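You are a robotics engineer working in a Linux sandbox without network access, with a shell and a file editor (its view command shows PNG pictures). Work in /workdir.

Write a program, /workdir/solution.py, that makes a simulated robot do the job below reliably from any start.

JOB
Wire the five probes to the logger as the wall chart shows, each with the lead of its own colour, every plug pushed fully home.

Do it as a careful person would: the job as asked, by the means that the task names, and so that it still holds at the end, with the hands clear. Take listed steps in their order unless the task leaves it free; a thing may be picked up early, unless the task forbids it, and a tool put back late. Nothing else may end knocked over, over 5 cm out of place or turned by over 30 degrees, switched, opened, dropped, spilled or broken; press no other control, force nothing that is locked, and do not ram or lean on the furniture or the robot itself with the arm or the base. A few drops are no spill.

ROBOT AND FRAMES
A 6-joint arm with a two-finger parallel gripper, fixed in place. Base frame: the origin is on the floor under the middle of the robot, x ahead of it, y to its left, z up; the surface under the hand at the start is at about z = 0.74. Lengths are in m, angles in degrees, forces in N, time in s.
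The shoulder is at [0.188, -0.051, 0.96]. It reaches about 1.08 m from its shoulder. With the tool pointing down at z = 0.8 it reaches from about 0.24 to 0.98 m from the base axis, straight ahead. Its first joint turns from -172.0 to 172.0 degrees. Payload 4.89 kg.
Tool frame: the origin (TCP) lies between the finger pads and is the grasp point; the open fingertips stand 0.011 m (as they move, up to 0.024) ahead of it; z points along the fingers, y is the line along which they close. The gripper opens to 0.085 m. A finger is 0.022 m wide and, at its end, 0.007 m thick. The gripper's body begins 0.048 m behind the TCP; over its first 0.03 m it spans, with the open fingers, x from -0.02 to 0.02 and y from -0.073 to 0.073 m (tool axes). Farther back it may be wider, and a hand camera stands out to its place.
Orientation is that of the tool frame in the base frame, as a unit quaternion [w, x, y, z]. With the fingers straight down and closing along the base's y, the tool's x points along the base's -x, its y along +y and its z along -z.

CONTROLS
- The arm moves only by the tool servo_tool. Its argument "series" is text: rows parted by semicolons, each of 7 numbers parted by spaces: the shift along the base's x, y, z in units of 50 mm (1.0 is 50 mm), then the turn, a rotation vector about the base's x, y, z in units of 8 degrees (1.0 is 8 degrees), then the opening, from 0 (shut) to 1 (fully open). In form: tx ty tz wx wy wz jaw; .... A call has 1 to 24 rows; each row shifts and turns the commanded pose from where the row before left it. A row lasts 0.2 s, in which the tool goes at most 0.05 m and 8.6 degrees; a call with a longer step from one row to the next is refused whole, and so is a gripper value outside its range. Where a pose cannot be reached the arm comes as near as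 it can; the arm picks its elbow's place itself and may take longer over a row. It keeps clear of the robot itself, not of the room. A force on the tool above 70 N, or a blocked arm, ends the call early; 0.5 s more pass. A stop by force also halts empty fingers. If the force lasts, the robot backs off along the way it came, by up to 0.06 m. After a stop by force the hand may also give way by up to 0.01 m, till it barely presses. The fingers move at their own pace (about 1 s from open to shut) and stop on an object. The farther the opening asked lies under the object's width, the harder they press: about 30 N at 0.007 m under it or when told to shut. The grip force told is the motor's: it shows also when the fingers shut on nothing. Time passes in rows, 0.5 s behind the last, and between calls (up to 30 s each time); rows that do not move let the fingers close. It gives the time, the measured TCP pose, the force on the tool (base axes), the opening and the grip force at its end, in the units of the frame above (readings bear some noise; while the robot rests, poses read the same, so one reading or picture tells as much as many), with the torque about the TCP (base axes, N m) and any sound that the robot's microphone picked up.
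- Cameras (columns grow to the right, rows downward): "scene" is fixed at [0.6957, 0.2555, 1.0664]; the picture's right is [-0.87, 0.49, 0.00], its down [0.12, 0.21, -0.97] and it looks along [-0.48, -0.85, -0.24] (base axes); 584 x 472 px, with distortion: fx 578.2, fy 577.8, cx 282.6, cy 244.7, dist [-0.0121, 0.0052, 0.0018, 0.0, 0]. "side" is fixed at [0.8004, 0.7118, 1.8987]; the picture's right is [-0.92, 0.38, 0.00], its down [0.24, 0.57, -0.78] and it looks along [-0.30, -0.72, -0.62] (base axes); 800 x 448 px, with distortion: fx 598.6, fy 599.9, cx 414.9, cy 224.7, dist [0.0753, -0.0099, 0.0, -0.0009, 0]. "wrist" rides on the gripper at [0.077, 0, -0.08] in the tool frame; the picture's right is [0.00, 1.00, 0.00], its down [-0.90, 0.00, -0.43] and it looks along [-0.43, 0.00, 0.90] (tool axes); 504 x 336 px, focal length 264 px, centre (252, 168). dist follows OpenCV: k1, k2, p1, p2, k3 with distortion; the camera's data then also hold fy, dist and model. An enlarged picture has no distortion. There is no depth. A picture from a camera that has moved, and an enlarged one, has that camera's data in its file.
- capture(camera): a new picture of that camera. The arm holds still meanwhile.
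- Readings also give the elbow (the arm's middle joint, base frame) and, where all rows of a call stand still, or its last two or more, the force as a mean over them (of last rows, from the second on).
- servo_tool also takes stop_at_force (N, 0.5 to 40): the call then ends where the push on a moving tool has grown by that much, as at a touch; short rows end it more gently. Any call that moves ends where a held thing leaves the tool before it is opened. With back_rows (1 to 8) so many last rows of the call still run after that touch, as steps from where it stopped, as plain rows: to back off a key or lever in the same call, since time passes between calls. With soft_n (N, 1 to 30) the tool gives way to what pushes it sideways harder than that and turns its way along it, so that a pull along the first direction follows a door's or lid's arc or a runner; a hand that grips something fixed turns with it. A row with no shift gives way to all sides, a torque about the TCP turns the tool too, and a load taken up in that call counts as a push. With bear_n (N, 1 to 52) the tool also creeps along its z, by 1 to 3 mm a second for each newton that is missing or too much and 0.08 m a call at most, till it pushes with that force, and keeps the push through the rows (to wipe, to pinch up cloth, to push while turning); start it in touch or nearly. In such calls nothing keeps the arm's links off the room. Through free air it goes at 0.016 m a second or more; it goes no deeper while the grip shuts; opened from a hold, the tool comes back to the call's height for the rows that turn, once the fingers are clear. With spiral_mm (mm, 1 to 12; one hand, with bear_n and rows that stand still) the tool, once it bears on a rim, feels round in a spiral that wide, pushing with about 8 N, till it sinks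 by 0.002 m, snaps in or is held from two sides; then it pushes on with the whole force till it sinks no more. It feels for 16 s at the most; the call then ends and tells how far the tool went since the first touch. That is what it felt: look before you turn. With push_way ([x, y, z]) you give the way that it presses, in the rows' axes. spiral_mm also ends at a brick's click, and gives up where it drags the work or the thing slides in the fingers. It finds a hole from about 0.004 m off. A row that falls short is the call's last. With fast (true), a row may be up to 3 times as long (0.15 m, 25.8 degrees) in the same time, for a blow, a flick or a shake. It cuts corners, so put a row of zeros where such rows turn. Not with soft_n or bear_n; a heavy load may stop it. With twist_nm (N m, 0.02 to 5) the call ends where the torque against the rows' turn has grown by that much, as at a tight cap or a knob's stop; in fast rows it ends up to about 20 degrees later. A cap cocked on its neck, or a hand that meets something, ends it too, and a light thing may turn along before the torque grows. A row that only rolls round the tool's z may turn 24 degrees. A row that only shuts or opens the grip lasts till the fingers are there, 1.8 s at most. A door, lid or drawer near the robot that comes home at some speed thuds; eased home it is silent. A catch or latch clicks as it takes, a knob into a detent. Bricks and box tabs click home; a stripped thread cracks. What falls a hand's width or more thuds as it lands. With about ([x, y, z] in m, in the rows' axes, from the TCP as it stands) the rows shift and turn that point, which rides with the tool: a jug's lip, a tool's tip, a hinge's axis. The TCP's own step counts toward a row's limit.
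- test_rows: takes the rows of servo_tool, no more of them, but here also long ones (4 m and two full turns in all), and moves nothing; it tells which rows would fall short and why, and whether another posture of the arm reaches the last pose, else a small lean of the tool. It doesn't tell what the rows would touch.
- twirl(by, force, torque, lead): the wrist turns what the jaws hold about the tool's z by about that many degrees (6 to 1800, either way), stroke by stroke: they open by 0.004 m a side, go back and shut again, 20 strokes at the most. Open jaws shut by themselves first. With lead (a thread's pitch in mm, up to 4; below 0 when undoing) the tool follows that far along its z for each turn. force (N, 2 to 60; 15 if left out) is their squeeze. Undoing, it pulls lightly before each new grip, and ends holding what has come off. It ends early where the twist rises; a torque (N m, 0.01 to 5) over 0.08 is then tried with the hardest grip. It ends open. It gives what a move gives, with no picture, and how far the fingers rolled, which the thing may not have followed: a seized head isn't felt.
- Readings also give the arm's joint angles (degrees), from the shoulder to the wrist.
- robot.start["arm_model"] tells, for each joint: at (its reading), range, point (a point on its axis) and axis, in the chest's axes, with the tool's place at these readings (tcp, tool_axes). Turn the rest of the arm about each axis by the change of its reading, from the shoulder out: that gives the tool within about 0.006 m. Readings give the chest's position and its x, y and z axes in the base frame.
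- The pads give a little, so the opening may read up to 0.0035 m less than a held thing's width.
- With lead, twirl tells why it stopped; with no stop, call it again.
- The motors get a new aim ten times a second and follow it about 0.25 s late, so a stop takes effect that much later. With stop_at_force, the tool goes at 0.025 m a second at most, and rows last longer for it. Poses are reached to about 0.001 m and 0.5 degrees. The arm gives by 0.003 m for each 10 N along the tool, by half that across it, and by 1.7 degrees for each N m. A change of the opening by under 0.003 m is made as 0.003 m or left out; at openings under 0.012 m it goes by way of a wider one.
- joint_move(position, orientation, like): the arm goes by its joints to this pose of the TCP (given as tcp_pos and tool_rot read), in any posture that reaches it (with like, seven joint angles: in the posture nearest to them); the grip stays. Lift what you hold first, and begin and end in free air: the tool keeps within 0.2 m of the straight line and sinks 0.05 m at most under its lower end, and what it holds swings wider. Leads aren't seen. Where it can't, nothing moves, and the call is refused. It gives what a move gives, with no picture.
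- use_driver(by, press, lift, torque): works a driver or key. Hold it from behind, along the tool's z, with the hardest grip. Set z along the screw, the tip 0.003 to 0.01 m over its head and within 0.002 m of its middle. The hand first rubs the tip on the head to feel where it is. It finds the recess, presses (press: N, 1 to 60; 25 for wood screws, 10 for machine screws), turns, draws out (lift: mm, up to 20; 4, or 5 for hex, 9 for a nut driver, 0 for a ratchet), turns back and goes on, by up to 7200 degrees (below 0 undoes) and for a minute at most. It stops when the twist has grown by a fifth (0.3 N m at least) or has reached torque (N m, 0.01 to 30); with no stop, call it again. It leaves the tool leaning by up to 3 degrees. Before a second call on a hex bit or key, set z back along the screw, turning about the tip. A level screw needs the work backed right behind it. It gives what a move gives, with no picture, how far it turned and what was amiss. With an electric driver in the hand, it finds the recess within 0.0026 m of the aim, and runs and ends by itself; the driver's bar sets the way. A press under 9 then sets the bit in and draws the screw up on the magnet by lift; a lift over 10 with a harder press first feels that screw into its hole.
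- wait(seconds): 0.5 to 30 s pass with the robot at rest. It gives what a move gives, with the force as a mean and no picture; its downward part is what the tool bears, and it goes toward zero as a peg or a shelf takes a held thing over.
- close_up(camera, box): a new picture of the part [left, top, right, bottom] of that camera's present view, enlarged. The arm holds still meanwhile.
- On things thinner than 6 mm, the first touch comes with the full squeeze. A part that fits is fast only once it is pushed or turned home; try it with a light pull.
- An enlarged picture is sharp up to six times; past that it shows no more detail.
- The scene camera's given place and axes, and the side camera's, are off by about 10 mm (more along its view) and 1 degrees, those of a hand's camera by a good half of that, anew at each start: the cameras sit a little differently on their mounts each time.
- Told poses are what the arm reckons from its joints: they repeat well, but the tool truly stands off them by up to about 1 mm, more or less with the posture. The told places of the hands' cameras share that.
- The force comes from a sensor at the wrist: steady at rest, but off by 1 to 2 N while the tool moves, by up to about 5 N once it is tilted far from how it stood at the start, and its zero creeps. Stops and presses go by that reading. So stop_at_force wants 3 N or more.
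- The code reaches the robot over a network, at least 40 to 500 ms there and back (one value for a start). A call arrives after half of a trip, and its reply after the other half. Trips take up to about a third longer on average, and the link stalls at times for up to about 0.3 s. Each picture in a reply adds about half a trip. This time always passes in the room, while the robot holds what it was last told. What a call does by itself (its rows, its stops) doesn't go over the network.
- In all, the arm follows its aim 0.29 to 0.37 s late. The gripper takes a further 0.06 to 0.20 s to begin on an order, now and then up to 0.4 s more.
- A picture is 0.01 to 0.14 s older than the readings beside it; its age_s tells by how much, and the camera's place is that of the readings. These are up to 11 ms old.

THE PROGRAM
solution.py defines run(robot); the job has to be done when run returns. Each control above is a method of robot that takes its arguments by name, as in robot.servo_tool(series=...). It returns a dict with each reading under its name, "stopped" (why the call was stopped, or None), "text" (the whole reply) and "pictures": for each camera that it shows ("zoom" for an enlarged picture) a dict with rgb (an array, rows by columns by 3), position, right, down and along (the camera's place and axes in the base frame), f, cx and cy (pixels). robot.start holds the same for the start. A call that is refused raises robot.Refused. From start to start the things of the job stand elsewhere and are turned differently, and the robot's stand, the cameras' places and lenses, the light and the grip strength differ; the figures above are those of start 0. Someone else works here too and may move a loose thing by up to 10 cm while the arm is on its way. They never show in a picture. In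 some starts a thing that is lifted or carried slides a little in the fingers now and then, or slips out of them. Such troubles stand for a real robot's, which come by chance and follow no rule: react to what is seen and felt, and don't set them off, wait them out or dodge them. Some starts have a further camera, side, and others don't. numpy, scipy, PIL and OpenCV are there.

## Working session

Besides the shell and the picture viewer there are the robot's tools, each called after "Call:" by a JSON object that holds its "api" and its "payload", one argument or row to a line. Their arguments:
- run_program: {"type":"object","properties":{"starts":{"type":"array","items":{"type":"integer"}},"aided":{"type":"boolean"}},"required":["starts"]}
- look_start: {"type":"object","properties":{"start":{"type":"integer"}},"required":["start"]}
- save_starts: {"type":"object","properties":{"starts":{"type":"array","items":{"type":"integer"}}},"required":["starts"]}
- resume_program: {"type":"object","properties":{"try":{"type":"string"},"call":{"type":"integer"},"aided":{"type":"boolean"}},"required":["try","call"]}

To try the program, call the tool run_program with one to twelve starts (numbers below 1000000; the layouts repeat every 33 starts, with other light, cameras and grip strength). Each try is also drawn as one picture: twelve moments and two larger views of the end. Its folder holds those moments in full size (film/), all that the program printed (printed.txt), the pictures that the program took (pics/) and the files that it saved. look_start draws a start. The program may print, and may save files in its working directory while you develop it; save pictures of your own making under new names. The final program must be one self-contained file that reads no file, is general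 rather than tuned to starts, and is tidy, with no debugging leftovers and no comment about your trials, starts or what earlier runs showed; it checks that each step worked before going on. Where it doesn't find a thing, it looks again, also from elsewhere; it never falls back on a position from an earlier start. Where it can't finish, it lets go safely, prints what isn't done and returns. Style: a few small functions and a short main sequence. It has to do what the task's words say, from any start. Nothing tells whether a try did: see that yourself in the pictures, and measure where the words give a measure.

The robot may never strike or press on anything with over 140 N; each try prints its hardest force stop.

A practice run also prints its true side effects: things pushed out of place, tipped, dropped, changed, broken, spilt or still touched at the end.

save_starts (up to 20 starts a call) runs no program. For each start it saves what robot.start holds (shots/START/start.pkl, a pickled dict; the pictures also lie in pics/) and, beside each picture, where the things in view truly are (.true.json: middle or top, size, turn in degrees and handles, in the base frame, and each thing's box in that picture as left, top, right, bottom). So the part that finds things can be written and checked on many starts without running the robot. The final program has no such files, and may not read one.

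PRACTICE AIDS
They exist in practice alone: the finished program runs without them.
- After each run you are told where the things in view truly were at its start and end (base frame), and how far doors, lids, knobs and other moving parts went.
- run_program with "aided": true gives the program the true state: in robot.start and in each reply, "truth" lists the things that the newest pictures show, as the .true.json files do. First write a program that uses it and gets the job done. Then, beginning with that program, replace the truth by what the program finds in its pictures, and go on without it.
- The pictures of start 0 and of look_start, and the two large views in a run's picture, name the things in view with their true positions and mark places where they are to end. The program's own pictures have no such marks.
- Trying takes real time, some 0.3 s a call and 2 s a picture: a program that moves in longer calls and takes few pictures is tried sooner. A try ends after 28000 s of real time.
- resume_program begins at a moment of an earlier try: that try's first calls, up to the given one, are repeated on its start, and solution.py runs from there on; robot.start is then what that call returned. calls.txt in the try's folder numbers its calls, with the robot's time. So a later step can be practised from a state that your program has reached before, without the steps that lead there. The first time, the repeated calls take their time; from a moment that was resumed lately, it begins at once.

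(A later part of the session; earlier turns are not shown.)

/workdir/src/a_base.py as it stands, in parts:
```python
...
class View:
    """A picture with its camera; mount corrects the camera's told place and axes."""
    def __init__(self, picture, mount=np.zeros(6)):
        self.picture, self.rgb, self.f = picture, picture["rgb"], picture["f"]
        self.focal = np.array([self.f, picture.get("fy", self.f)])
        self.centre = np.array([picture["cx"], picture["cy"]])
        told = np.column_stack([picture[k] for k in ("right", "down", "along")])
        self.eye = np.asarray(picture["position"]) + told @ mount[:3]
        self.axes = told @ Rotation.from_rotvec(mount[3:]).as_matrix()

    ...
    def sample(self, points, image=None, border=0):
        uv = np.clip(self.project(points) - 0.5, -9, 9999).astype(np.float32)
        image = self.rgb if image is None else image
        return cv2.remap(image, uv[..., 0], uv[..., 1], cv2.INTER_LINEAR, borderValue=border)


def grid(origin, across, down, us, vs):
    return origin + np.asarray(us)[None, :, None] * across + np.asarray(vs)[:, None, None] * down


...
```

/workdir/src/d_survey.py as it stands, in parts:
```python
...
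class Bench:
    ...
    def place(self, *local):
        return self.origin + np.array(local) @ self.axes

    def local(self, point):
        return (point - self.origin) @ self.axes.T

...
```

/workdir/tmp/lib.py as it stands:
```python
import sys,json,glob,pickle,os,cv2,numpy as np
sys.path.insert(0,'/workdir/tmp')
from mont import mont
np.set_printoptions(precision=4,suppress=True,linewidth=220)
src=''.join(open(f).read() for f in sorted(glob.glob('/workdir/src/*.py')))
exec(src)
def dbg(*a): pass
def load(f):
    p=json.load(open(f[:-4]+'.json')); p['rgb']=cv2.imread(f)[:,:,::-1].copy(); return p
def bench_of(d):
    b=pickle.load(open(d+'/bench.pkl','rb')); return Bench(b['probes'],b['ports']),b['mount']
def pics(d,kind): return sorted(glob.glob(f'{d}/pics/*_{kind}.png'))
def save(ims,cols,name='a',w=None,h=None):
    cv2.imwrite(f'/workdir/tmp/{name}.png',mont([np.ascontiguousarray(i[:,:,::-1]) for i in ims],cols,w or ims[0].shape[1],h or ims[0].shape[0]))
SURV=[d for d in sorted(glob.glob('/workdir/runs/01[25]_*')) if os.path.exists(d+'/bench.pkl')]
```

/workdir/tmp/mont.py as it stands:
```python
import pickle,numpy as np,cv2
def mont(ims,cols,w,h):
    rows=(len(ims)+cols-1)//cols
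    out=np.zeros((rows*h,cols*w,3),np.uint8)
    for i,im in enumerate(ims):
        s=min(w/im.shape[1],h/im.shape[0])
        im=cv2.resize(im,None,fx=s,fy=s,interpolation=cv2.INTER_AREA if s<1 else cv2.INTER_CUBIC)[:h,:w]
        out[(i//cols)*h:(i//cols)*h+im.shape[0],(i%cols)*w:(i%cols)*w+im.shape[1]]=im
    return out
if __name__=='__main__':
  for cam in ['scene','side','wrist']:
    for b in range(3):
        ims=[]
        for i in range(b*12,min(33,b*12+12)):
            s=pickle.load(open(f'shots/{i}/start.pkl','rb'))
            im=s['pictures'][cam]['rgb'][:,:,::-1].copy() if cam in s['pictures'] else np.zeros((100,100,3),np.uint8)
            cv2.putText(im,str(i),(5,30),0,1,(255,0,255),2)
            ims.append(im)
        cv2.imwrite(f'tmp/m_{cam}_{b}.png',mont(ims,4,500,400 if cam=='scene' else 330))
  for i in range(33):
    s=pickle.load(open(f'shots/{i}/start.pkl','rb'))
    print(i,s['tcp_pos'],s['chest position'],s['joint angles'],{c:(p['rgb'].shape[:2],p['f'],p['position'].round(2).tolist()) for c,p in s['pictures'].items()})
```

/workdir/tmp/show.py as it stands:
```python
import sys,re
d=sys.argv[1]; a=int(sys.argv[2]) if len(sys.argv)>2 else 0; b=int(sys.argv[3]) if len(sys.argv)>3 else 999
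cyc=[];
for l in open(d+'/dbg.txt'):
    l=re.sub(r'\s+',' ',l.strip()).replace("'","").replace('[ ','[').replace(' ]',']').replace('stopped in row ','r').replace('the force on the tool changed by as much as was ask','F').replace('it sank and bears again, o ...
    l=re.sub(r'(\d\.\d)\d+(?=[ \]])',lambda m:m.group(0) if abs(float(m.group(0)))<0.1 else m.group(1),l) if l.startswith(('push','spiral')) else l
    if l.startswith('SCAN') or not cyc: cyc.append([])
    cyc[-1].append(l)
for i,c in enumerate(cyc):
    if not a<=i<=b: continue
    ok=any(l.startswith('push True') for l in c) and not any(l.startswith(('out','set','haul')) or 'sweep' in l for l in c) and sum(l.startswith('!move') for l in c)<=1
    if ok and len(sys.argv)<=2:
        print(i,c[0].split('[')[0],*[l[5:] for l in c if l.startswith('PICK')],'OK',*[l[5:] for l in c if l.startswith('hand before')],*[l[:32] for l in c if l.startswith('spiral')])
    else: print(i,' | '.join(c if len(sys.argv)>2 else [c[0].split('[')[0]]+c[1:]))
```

```bash
cd /workdir && cat > tmp/scanpics.py <<'E'
# scanpics.py run stop cycles... : scan pictures (rectified) nearest a stop
from lib import *
d='/workdir/runs/'+sys.argv[1]; b,m=bench_of(d)
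fs=[f for f in pics(d,'wrist') if abs(json.load(open(f[:-4]+'.json'))['position'][2]-1.134)<0.006]
ims=[]
for a in sys.argv[2:]:
    k,st=a.split(':') if ':' in a else (a,1)
    g=sorted(fs[3*int(k):3*int(k)+3],key=lambda f:b.local(np.array(json.load(open(f[:-4]+'.json'))['position']))[0])
    im=np.ascontiguousarray(load(g[int(st)])['rgb'][::-1,::-1]); im=np.clip(im*(130/np.median(im.max(2))),0,255).astype(np.uint8)
    cv2.putText(im,a,(3,330),0,0.5,(255,0,255),1); ims.append(im)
save(ims,3)
E
python3 tmp/scanpics.py 024_start7 2 3 4 5 7 11; python3 tmp/show.py runs/024_start0 | cut -c1-420
```

```text
0 SCAN 33  | PICK w(-0.048 -0.050 73 s0.92) -> None | style (-90, 25) | closer [w(-0.044 -0.048 69 s0.83), w(0.005 -0.021 63 s0.77 c0.01)] | grip 46 0.0279 [0.6 0. 0.9] | set down [-0.05 -0.115 0.0075]
1 SCAN 64  | PICK w(0.000 -0.023 70 s0.89) -> None | style (-90, 25) | closer [w(0.004 -0.022 67 s0.84)]
2 SCAN 76  | PICK r(0.315 -0.048 -63 s0.85) -> None | style (0, 20) | closer [r(0.293 -0.104 -65 s0.94), r(0.318 -0.047 -65 s0.94)]
3 SCAN 88  | PICK w(0.003 -0.022 65 s0.74) -> None | style None
4 SCAN 96  | PICK r(0.317 -0.046 -64 s0.87) -> None | style (0, 30) | closer [r(0.318 -0.048 -66 s0.92), r(0.295 -0.103 -65 s0.38)] | grip 113 sweep 0.0129 [-0.3 0.2 0.2] | set down [0.37 -0.16 0.0075]
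5 SCAN 136  | PICK w(0.000 -0.023 69 s0.90) -> None | style (-90, 25) | closer [w(0.004 -0.022 68 s0.84)]
6 SCAN 148  y(0.094 -0.216 118 s0.86) -> the yellow probe OK before [-2.9 -0. 20.6] 90 0 spiral 4.4 [-0.5 11.1 0.1] sank 
7 SCAN 199  | PICK y(0.101 -0.158 135 s0.66 c0.27) -> port 4 | style (0, 0) | closer [y(0.099 -0.160 136 s0.65 c0.28)] | grip 219 sweep 0.0082 [0.2 0.2 0.8]
8 SCAN 233  | PICK y(0.083 -0.176 140 s0.75 c0.19) -> port 4 | style (0, 0) | closer [y(0.081 -0.177 140 s0.73 c0.27), y(0.110 -0.154 -61 s0.40 c0.09)] | grip 250 sweep 0.0129 [0.7 -0.1 1.] | hand held [-13.8 -0.3 14.2] 82 0 | hand before [-13.9 1. 13.3] 82 0 | !move 271 r2: Fe [-0.004 0.0034 -0.0005] [-1. 1.3 0.] | spiral 11.2 [-1.2 -4.7 -2.6] sank None | set down [0.375 -0.115 0.0075]
9 SCAN 301  b(-0.092 -0.153 -144 s0.85) -> the blue probe OK before [-2.1 0.3 21.3] 91 0 spiral 4.3 [-0.6 12.0 0.1] sank 
10 SCAN 349  b(-0.152 -0.143 -134 s0.85) -> port 1 OK before [-1.6 0.5 20.5] 90 0 spiral 5.9 [-0.6 12.6 0.2] sank 
11 SCAN 410  | PICK w(0.000 -0.023 67 s0.85) -> None | style None
12 SCAN 417  g(0.418 -0.143 175 s0.89) -> port 5 OK before [-2.6 0.6 20.7] 90 0 spiral 5.1 [-0.7 11.4 0.4] sank 
13 SCAN 472  g(0.453 -0.192 173 s0.90) -> the green probe OK before [-0.1 0.6 23.7] 90 10 spiral 4.2 [-0.6 12.5 0.4] sank 
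14 SCAN 534  | PICK y(0.362 -0.108 -33 s0.70) -> port 4 | style (-90, 25) | closer [y(0.360 -0.108 -28 s0.71), y(0.342 -0.140 151 s0.47 c0.22)] | grip 550 0.0286 [0.1 0.9 4.6] | set down [0.405 -0.13 0.0075]
15 SCAN 570  | PICK r(0.328 -0.101 -75 s0.88) -> the red probe | style (0, 0) | closer [r(0.328 -0.103 -77 s0.93), r(0.358 -0.153 -121 s0.42 c0.01), r(0.291 -0.114 113 s0.37 c0.05)] | grip 588 sweep 0.0129 [0.1 0.4 0.5] | hand held [-0.5 0.5 21.9] 90 0 | hand before [-1.8 0.1 21.6] 91 0 | spiral 5.4 [-0.6 12.8 0.0523] sank None | !move 622 r12: F [-0.0096 0.0099 -0.0006] [-2.9 3.2 0.6] | push True [-0.2 4.2 -0.6] [-0
16 SCAN 633  | PICK r(0.229 -0.127 -105 s0.90) -> port 2 | style (0, 0) | closer [r(0.227 -0.128 -105 s0.89)] | grip 646 0.0133 [0.5 0.2 0.2] | hand held [-2.6 0.2 21.4] 88 0 | hand before [-2.7 -0.1 21.5] 87 0 | spiral 5.5 [-0.6 9.7 0.8] sank None | !move 669 r9: Fe [-0.0141 0.0147 -0.0004] [1.7 -1. -2.] | push False [-0.5 -2.3 -0.4] [-0.4 1.9 -2.] -2.6 | !move 673 r15: F [-0.0157 0.0151 -0.001] [-3.6 3.6 0.7] | pus
17 SCAN 685  | PICK y(0.202 -0.029 -3 s0.74 c0.02) -> None | style None
18 SCAN 692  | PICK w(0.003 -0.022 62 s0.58 c0.11) -> None | style None
19 SCAN 700  | PICK w(0.001 -0.024 67 s0.84) -> None | style None
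20 SCAN 707  | PICK y(0.202 -0.028 -3 s0.75 c0.02) -> None | style None
21 SCAN 715  | PICK w(0.003 -0.022 63 s0.58 c0.11) -> None | style None
22 SCAN 722  | PICK w(0.001 -0.024 67 s0.88) -> None | style None
23 SCAN 730  | PICK y(0.202 -0.028 -3 s0.74 c0.02) -> None | style None
24 SCAN 737  | PICK w(0.003 -0.022 62 s0.58 c0.12) -> None | style None
25 SCAN 744  | PICK y(-0.074 -0.027 178 s0.46 c0.02) -> None | style None | out the yellow probe -0.2 1.33 | out the blue probe -0.2 1.04 | out the green probe -0.2 0.89 | out the red probe -0.4 1.18 | out port 1 0.0 0.97 | out port 5 -0.2 1.07 | out port 2 2.0 1.12
```

View /workdir/tmp/a.png

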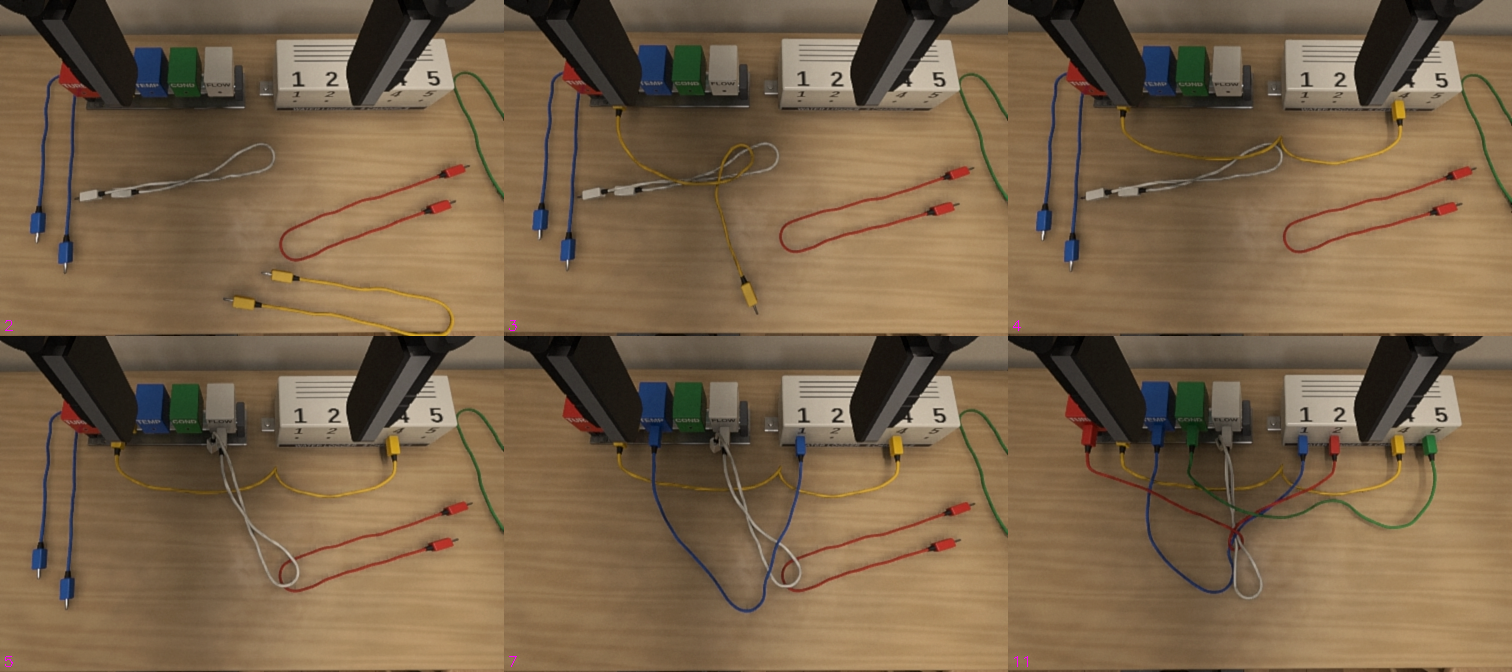

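```bash
cd /workdir && python3 tmp/scanpics.py 024_start0 0 5 7 8 9 14 15 16 17; cp tmp/a.png tmp/b.png; python3 tmp/show.py runs/024_start21 | cut -c1-330
```

```text
0 SCAN 38  | PICK r(0.395 -0.047 -69 s0.83) -> None | style (0, 30) | closer [r(0.398 -0.047 -72 s0.91), r(0.369 -0.099 -72 s0.62)]
1 SCAN 52  | PICK y(0.116 -0.020 108 s0.72 c0.01) -> None | style (-90, 25) | closer [y(0.084 -0.071 107 s0.76), y(0.118 -0.023 112 s0.68 c0.09), y(0.151 -0.006 -62 s0.40), y(0.121 -0.059 -69 s0.38 c0.08)] | grip 69 0.0 [-0.5 -0.4 0.2]
2 SCAN 82  | PICK r(0.394 -0.048 -69 s0.80) -> None | style (0, 30) | closer [r(0.398 -0.047 -72 s0.91), r(0.368 -0.099 -73 s0.70)]
3 SCAN 97  | PICK y(0.107 -0.022 107 s0.64 c0.08) -> None | style (-90, 25) | closer [y(0.085 -0.072 108 s0.75), y(0.109 -0.024 109 s0.68 c0.09), y(0.143 -0.010 -68 s0.42), y(0.122 -0.064 -84 s0.36 c0.10)] | grip 111 0.0 [-2.1 -2.3 5.7]
4 SCAN 125  | PICK r(0.396 -0.048 -71 s0.85) -> None | style (90, 25) | closer [r(0.364 -0.100 -72 s0.83), r(0.396 -0.050 -76 s0.75)] | grip 144 0.028 [-0.8 -1. 0.7] | set down [0.42 -0.115 0.0075] | !move 155 None [0.0191 -0.0092 0.] [-0.3 -0.9 0.4] | !move 161 None [0.0001 0. -0.0669] [-0.6 -1.2 0.2] | !move 162 None [0. -0.00
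5 SCAN 171  | PICK y(0.099 -0.016 94 s0.67) -> None | style (-90, 25) | closer [y(0.085 -0.071 103 s0.79), y(0.101 -0.020 101 s0.70 c0.11), y(0.137 -0.010 -77 s0.41)] | grip 187 0.028 [-0.5 -1.1 0.9] | set down [0.09 -0.115 0.0075]
6 SCAN 209  | PICK w(-0.007 -0.076 113 s0.88) -> port 3 | style (0, 0) | closer [w(-0.008 -0.077 115 s0.97), w(-0.033 -0.133 114 s0.93)] | grip 227 0.0128 [0.1 -0.3 0.2] | hand held [-2.3 0.4 21.8] 89 0 | hand before [-1.4 0.3 22.1] 90 0 | spiral 5.4 [0.7 12.2 0.2] sank None | !move 259 r9: Fe [-0.0138 0.0135 0.0002] [-2.3 3.2 0
7 SCAN 275  w(-0.032 -0.131 115 s0.90) -> the white probe OK before [-0.6 0.4 21.] 90 0 spiral 4.2 [0.9 11.6 0.3] sank N
8 SCAN 330  | PICK y(0.086 -0.075 74 s0.51 c0.12) -> None | style (-90, 25) | closer [y(0.097 -0.096 74 s0.73), y(0.086 -0.071 67 s0.67 c0.04)] | grip 346 0.028 [-2. -0.4 1.3] | set down [0.06 -0.175 0.0075] | !move 353 r4: Fe [0.0018 -0.0039 0.0009] [-1.5 -0.8 -0.7]
9 SCAN 369  | PICK b(-0.136 -0.257 164 s0.88) -> the blue probe | style (0, 0) | closer [b(-0.165 -0.203 167 s0.97), b(-0.135 -0.257 166 s0.91)] | grip 386 0.0128 [-0.3 0. 1.2] | hand held [-2. -0.1 21.2] 90 0 | hand before [-1.2 0.4 21.9] 90 0 | spiral 4.3 [0.8 11.6 0.5] sank None | !move 412 r9: Fe [-0.0139 0.0138 0.0004] [-3.
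10 SCAN 430  | PICK b(-0.162 -0.206 136 s0.77) -> port 1 | style (0, 0) | closer [b(-0.163 -0.206 133 s0.95)] | grip 446 0.0132 [-0.2 -0.7 0.1] | hand held [-2.8 0.2 21.2] 90 0 | hand before [-1.8 -0.3 22.6] 90 0 | spiral 4.5 [0.8 12.2 0.4] sank None | !move 480 r9: Fe [-0.0134 0.0132 0.0001] [-2.8 3.9 2.8] | push False [0.0739 
11 SCAN 497  g(0.541 -0.169 157 s0.89) -> port 5 OK before [-2.9 -0.2 20.9] 90 0 spiral 4.4 [0.7 11.2 -0.0397] sa
12 SCAN 559  | PICK g(0.547 -0.224 -135 s0.91) -> the green probe | style (0, 20) | closer [g(0.547 -0.225 -137 s0.91)] | grip 578 0.0132 [-0.4 0.4 0.3] | hand held [2. -0.8 23.5] 89 20 | hand before [1.4 -0.3 23.4] 89 20 | spiral 4.0 [1.0 10.2 0.3] sank None | !move 614 r8: Fe [-0.0152 0.015 0.0003] [-3.8 2.8 2.6] | push False 
13 SCAN 631  | PICK y(0.121 -0.145 61 s0.74 c0.07) -> port 4 | style (-90, 25) | closer [y(0.122 -0.140 60 s0.54 c0.07), y(0.056 -0.158 98 s0.49 c0.11), y(0.155 -0.158 -117 s0.45 c0.45)] | !move 645 r3: Fe [-0.0007 -0.0002 0.0037] [-0.8 -0.3 2.4]
14 SCAN 659  | PICK r(0.411 -0.096 -73 s0.86) -> port 2 | style (0, 0) | closer [r(0.413 -0.096 -74 s0.94), r(0.366 -0.100 -72 s0.78), r(0.332 -0.115 117 s0.48)] | grip 676 0.0128 [-0.6 -0.1 -0.3] | hand held [-3.2 0.6 21.9] 90 0 | hand before [-3.9 0.4 22.7] 89 0 | spiral 4.6 [0.7 10.1 0.3] sank None | !move 703 r9: Fe [-0.0152
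15 SCAN 720  | PICK r(0.364 -0.100 -70 s0.83) -> the red probe | style (0, 0) | closer [r(0.367 -0.099 -72 s0.95)] | grip 738 0.0132 [-0.2 -0.5 -0.3] | hand held [-2.9 -0.2 20.9] 90 0 | hand before [-2.7 -0.4 21.2] 90 0 | spiral 5.3 [0.7 10.1 0.2] sank None | !move 773 r10: F [-0.0132 0.0124 -0.0006] [5. -5.5 -3.9] | push False 
16 SCAN 789  | PICK y(0.104 -0.121 66 s0.55) -> the yellow probe | style (0, 0) | closer [y(0.102 -0.120 67 s0.75), y(0.041 -0.142 98 s0.56 c0.18), y(0.138 -0.134 -108 s0.44 c0.04), y(0.077 -0.135 -73 s0.38 c0.16)] | !move 802 r3: Fe [0. 0.0002 0.0036] [0. -0.1 2.1]
17 SCAN 815  | PICK y(0.105 -0.119 63 s0.68) -> the yellow probe | style (0, 0) | closer [y(0.103 -0.117 63 s0.80 c0.01), y(0.041 -0.135 91 s0.64 c0.13), y(0.138 -0.133 -110 s0.48 c0.06)] | !move 831 r1: Fe [0.0036 0.001 -0.0002] [-0.9 -0.6 5.5]
18 SCAN 844  | PICK y(0.090 -0.105 64 s0.64) -> the yellow probe | style (-90, 25) | closer [y(0.035 -0.115 22 s0.57 c0.50), y(0.086 -0.106 -21 s0.55 c0.17), y(0.130 -0.120 -84 s0.52)]
19 SCAN 858  | PICK y(0.091 -0.105 62 s0.67) -> the yellow probe | style (0, 0) | closer [y(0.089 -0.105 64 s0.81), y(0.029 -0.118 87 s0.65 c0.27), y(0.126 -0.119 -106 s0.53 c0.13)] | !move 870 r3: Fe [0.0005 -0.0004 0.003] [-1. -0.4 2.7]
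20 SCAN 884  | PICK y(0.093 -0.105 59 s0.70) -> the yellow probe | style (0, 0) | closer [y(0.091 -0.103 60 s0.79), y(0.029 -0.117 86 s0.66 c0.16), y(0.126 -0.119 -108 s0.54 c0.15)] | grip 902 sweep 0.0032 [-1.4 0.4 4.4]
21 SCAN 916  | PICK y(0.064 -0.084 50 s0.63 c0.07) -> None | style (-90, 25) | closer [y(0.100 -0.109 -99 s0.53 c0.05), y(0.025 -0.097 84 s0.52 c0.11), y(0.069 -0.082 47 s0.48 c0.02), y(0.073 -0.099 -112 s0.46 c0.42)] | grip 933 0.0024 [-0.9 -3.3 2.5]
22 SCAN 946  | PICK y(0.082 -0.085 36 s0.82) -> port 4 | style (0, 0) | closer [y(0.082 -0.084 36 s0.85), y(0.018 -0.106 88 s0.47 c0.18), y(0.104 -0.114 -141 s0.38 c0.31)] | grip 962 0.0172 [-0.5 -0.7 -0.1]
23 SCAN 975  | PICK y(0.082 -0.085 37 s0.83) -> port 4 | style (0, 0) | closer [y(0.080 -0.084 38 s0.85), y(0.019 -0.106 88 s0.45 c0.20), y(0.105 -0.115 -137 s0.37 c0.32)] | grip 991 0.0168 [-0.8 -0.5 -0.5]
24 SCAN 1005  | PICK y(0.079 -0.086 39 s0.80) -> port 4 | style (-90, 25) | closer [y(0.083 -0.085 28 s0.70 c0.03), y(0.021 -0.106 90 s0.65 c0.12), y(0.121 -0.117 -84 s0.49)]
25 SCAN 1019  | PICK y(0.080 -0.087 39 s0.81) -> port 4 | style (0, 0) | closer [y(0.080 -0.086 39 s0.86), y(0.018 -0.106 90 s0.47 c0.19), y(0.106 -0.115 -134 s0.39 c0.31)] | grip 1035 0.0132 [-0.1 -0.8 0.1] | hand held [-3.4 -0.2 20.9] 87 0 | hand before [-2.6 0.6 20.8] 88 0 | spiral 7.6 [0.7 9.9 0.6] sank None | !move 1068 r9:
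```

View /workdir/tmp/b.png

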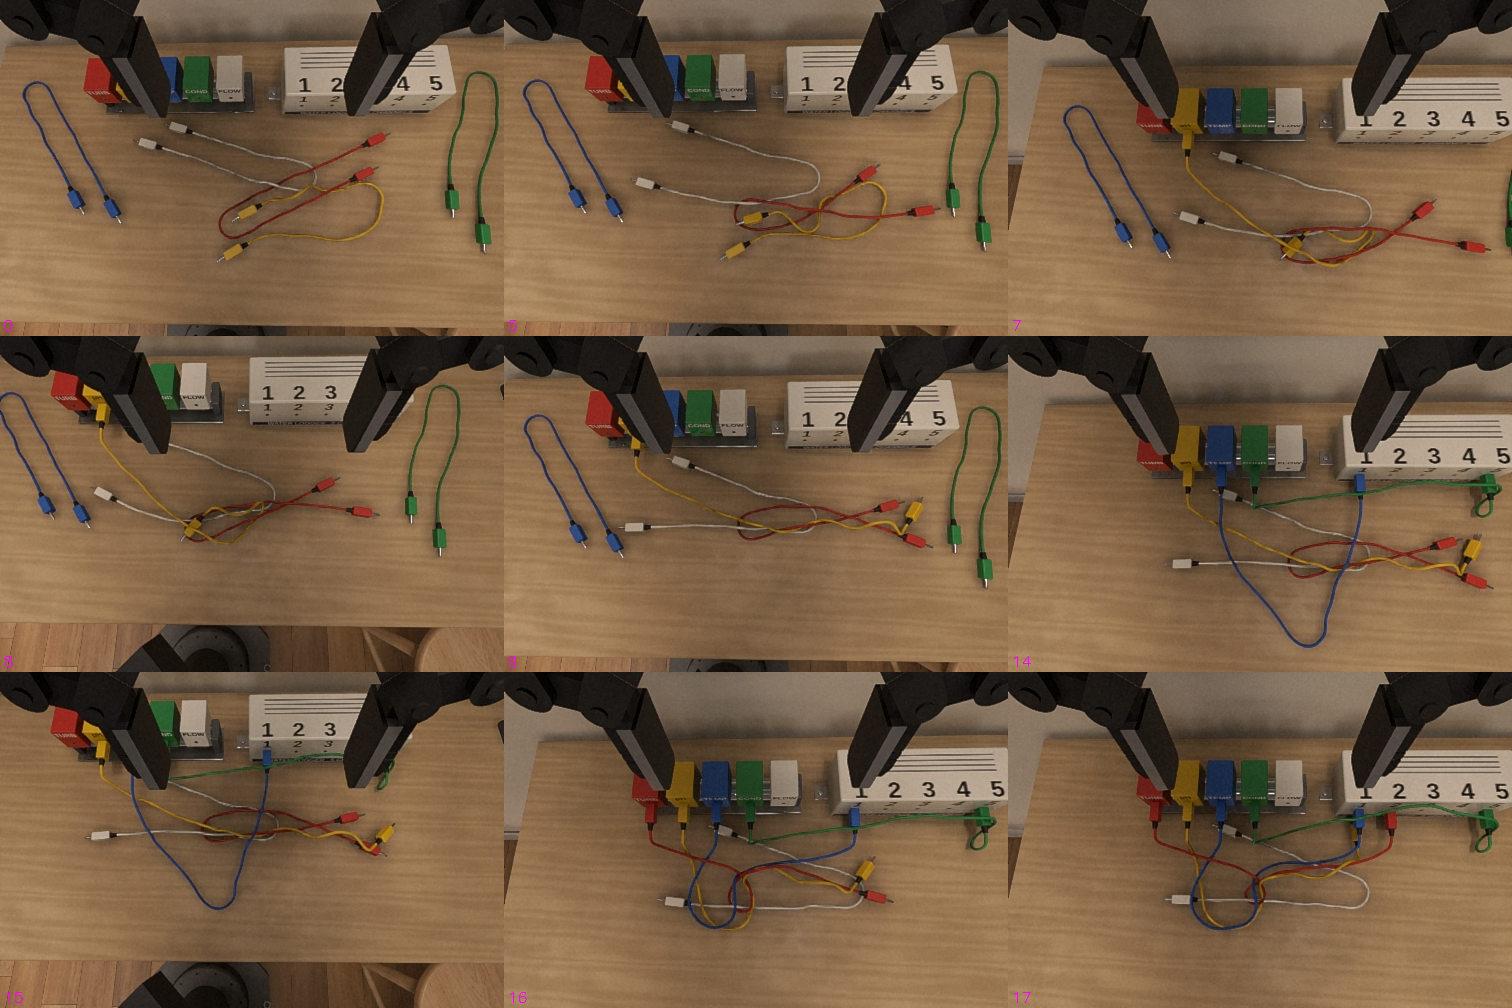

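```bash
cd /workdir && cat > tmp/t14.py <<'E'
from lib import *
ims=[]
for d in SURV+['/workdir/runs/018_start13']:
    b,m=bench_of(d)
    fs=[f for f in pics(d,'wrist')[2:6]]
    if not fs: continue
    f=min(fs,key=lambda f:abs(b.local(np.array(json.load(open(f[:-4]+'.json'))['position']))[0]-0.15))
    v=View(load(f),m)
    im=v.sample(grid(b.place(0,0,0.003),b.right,b.ahead,np.arange(-0.16,0.47,0.001),np.arange(0.04,-0.3,-0.001)))
    im=np.clip(im*(150/np.median(im.max(2))),0,255).astype(np.uint8)
    cv2.putText(im,d.split('start')[1],(3,330),0,0.8,(255,0,255),2); ims.append(im)
save(ims[:15],3)
E
python3 tmp/t14.py
```

```text
(no output)
```

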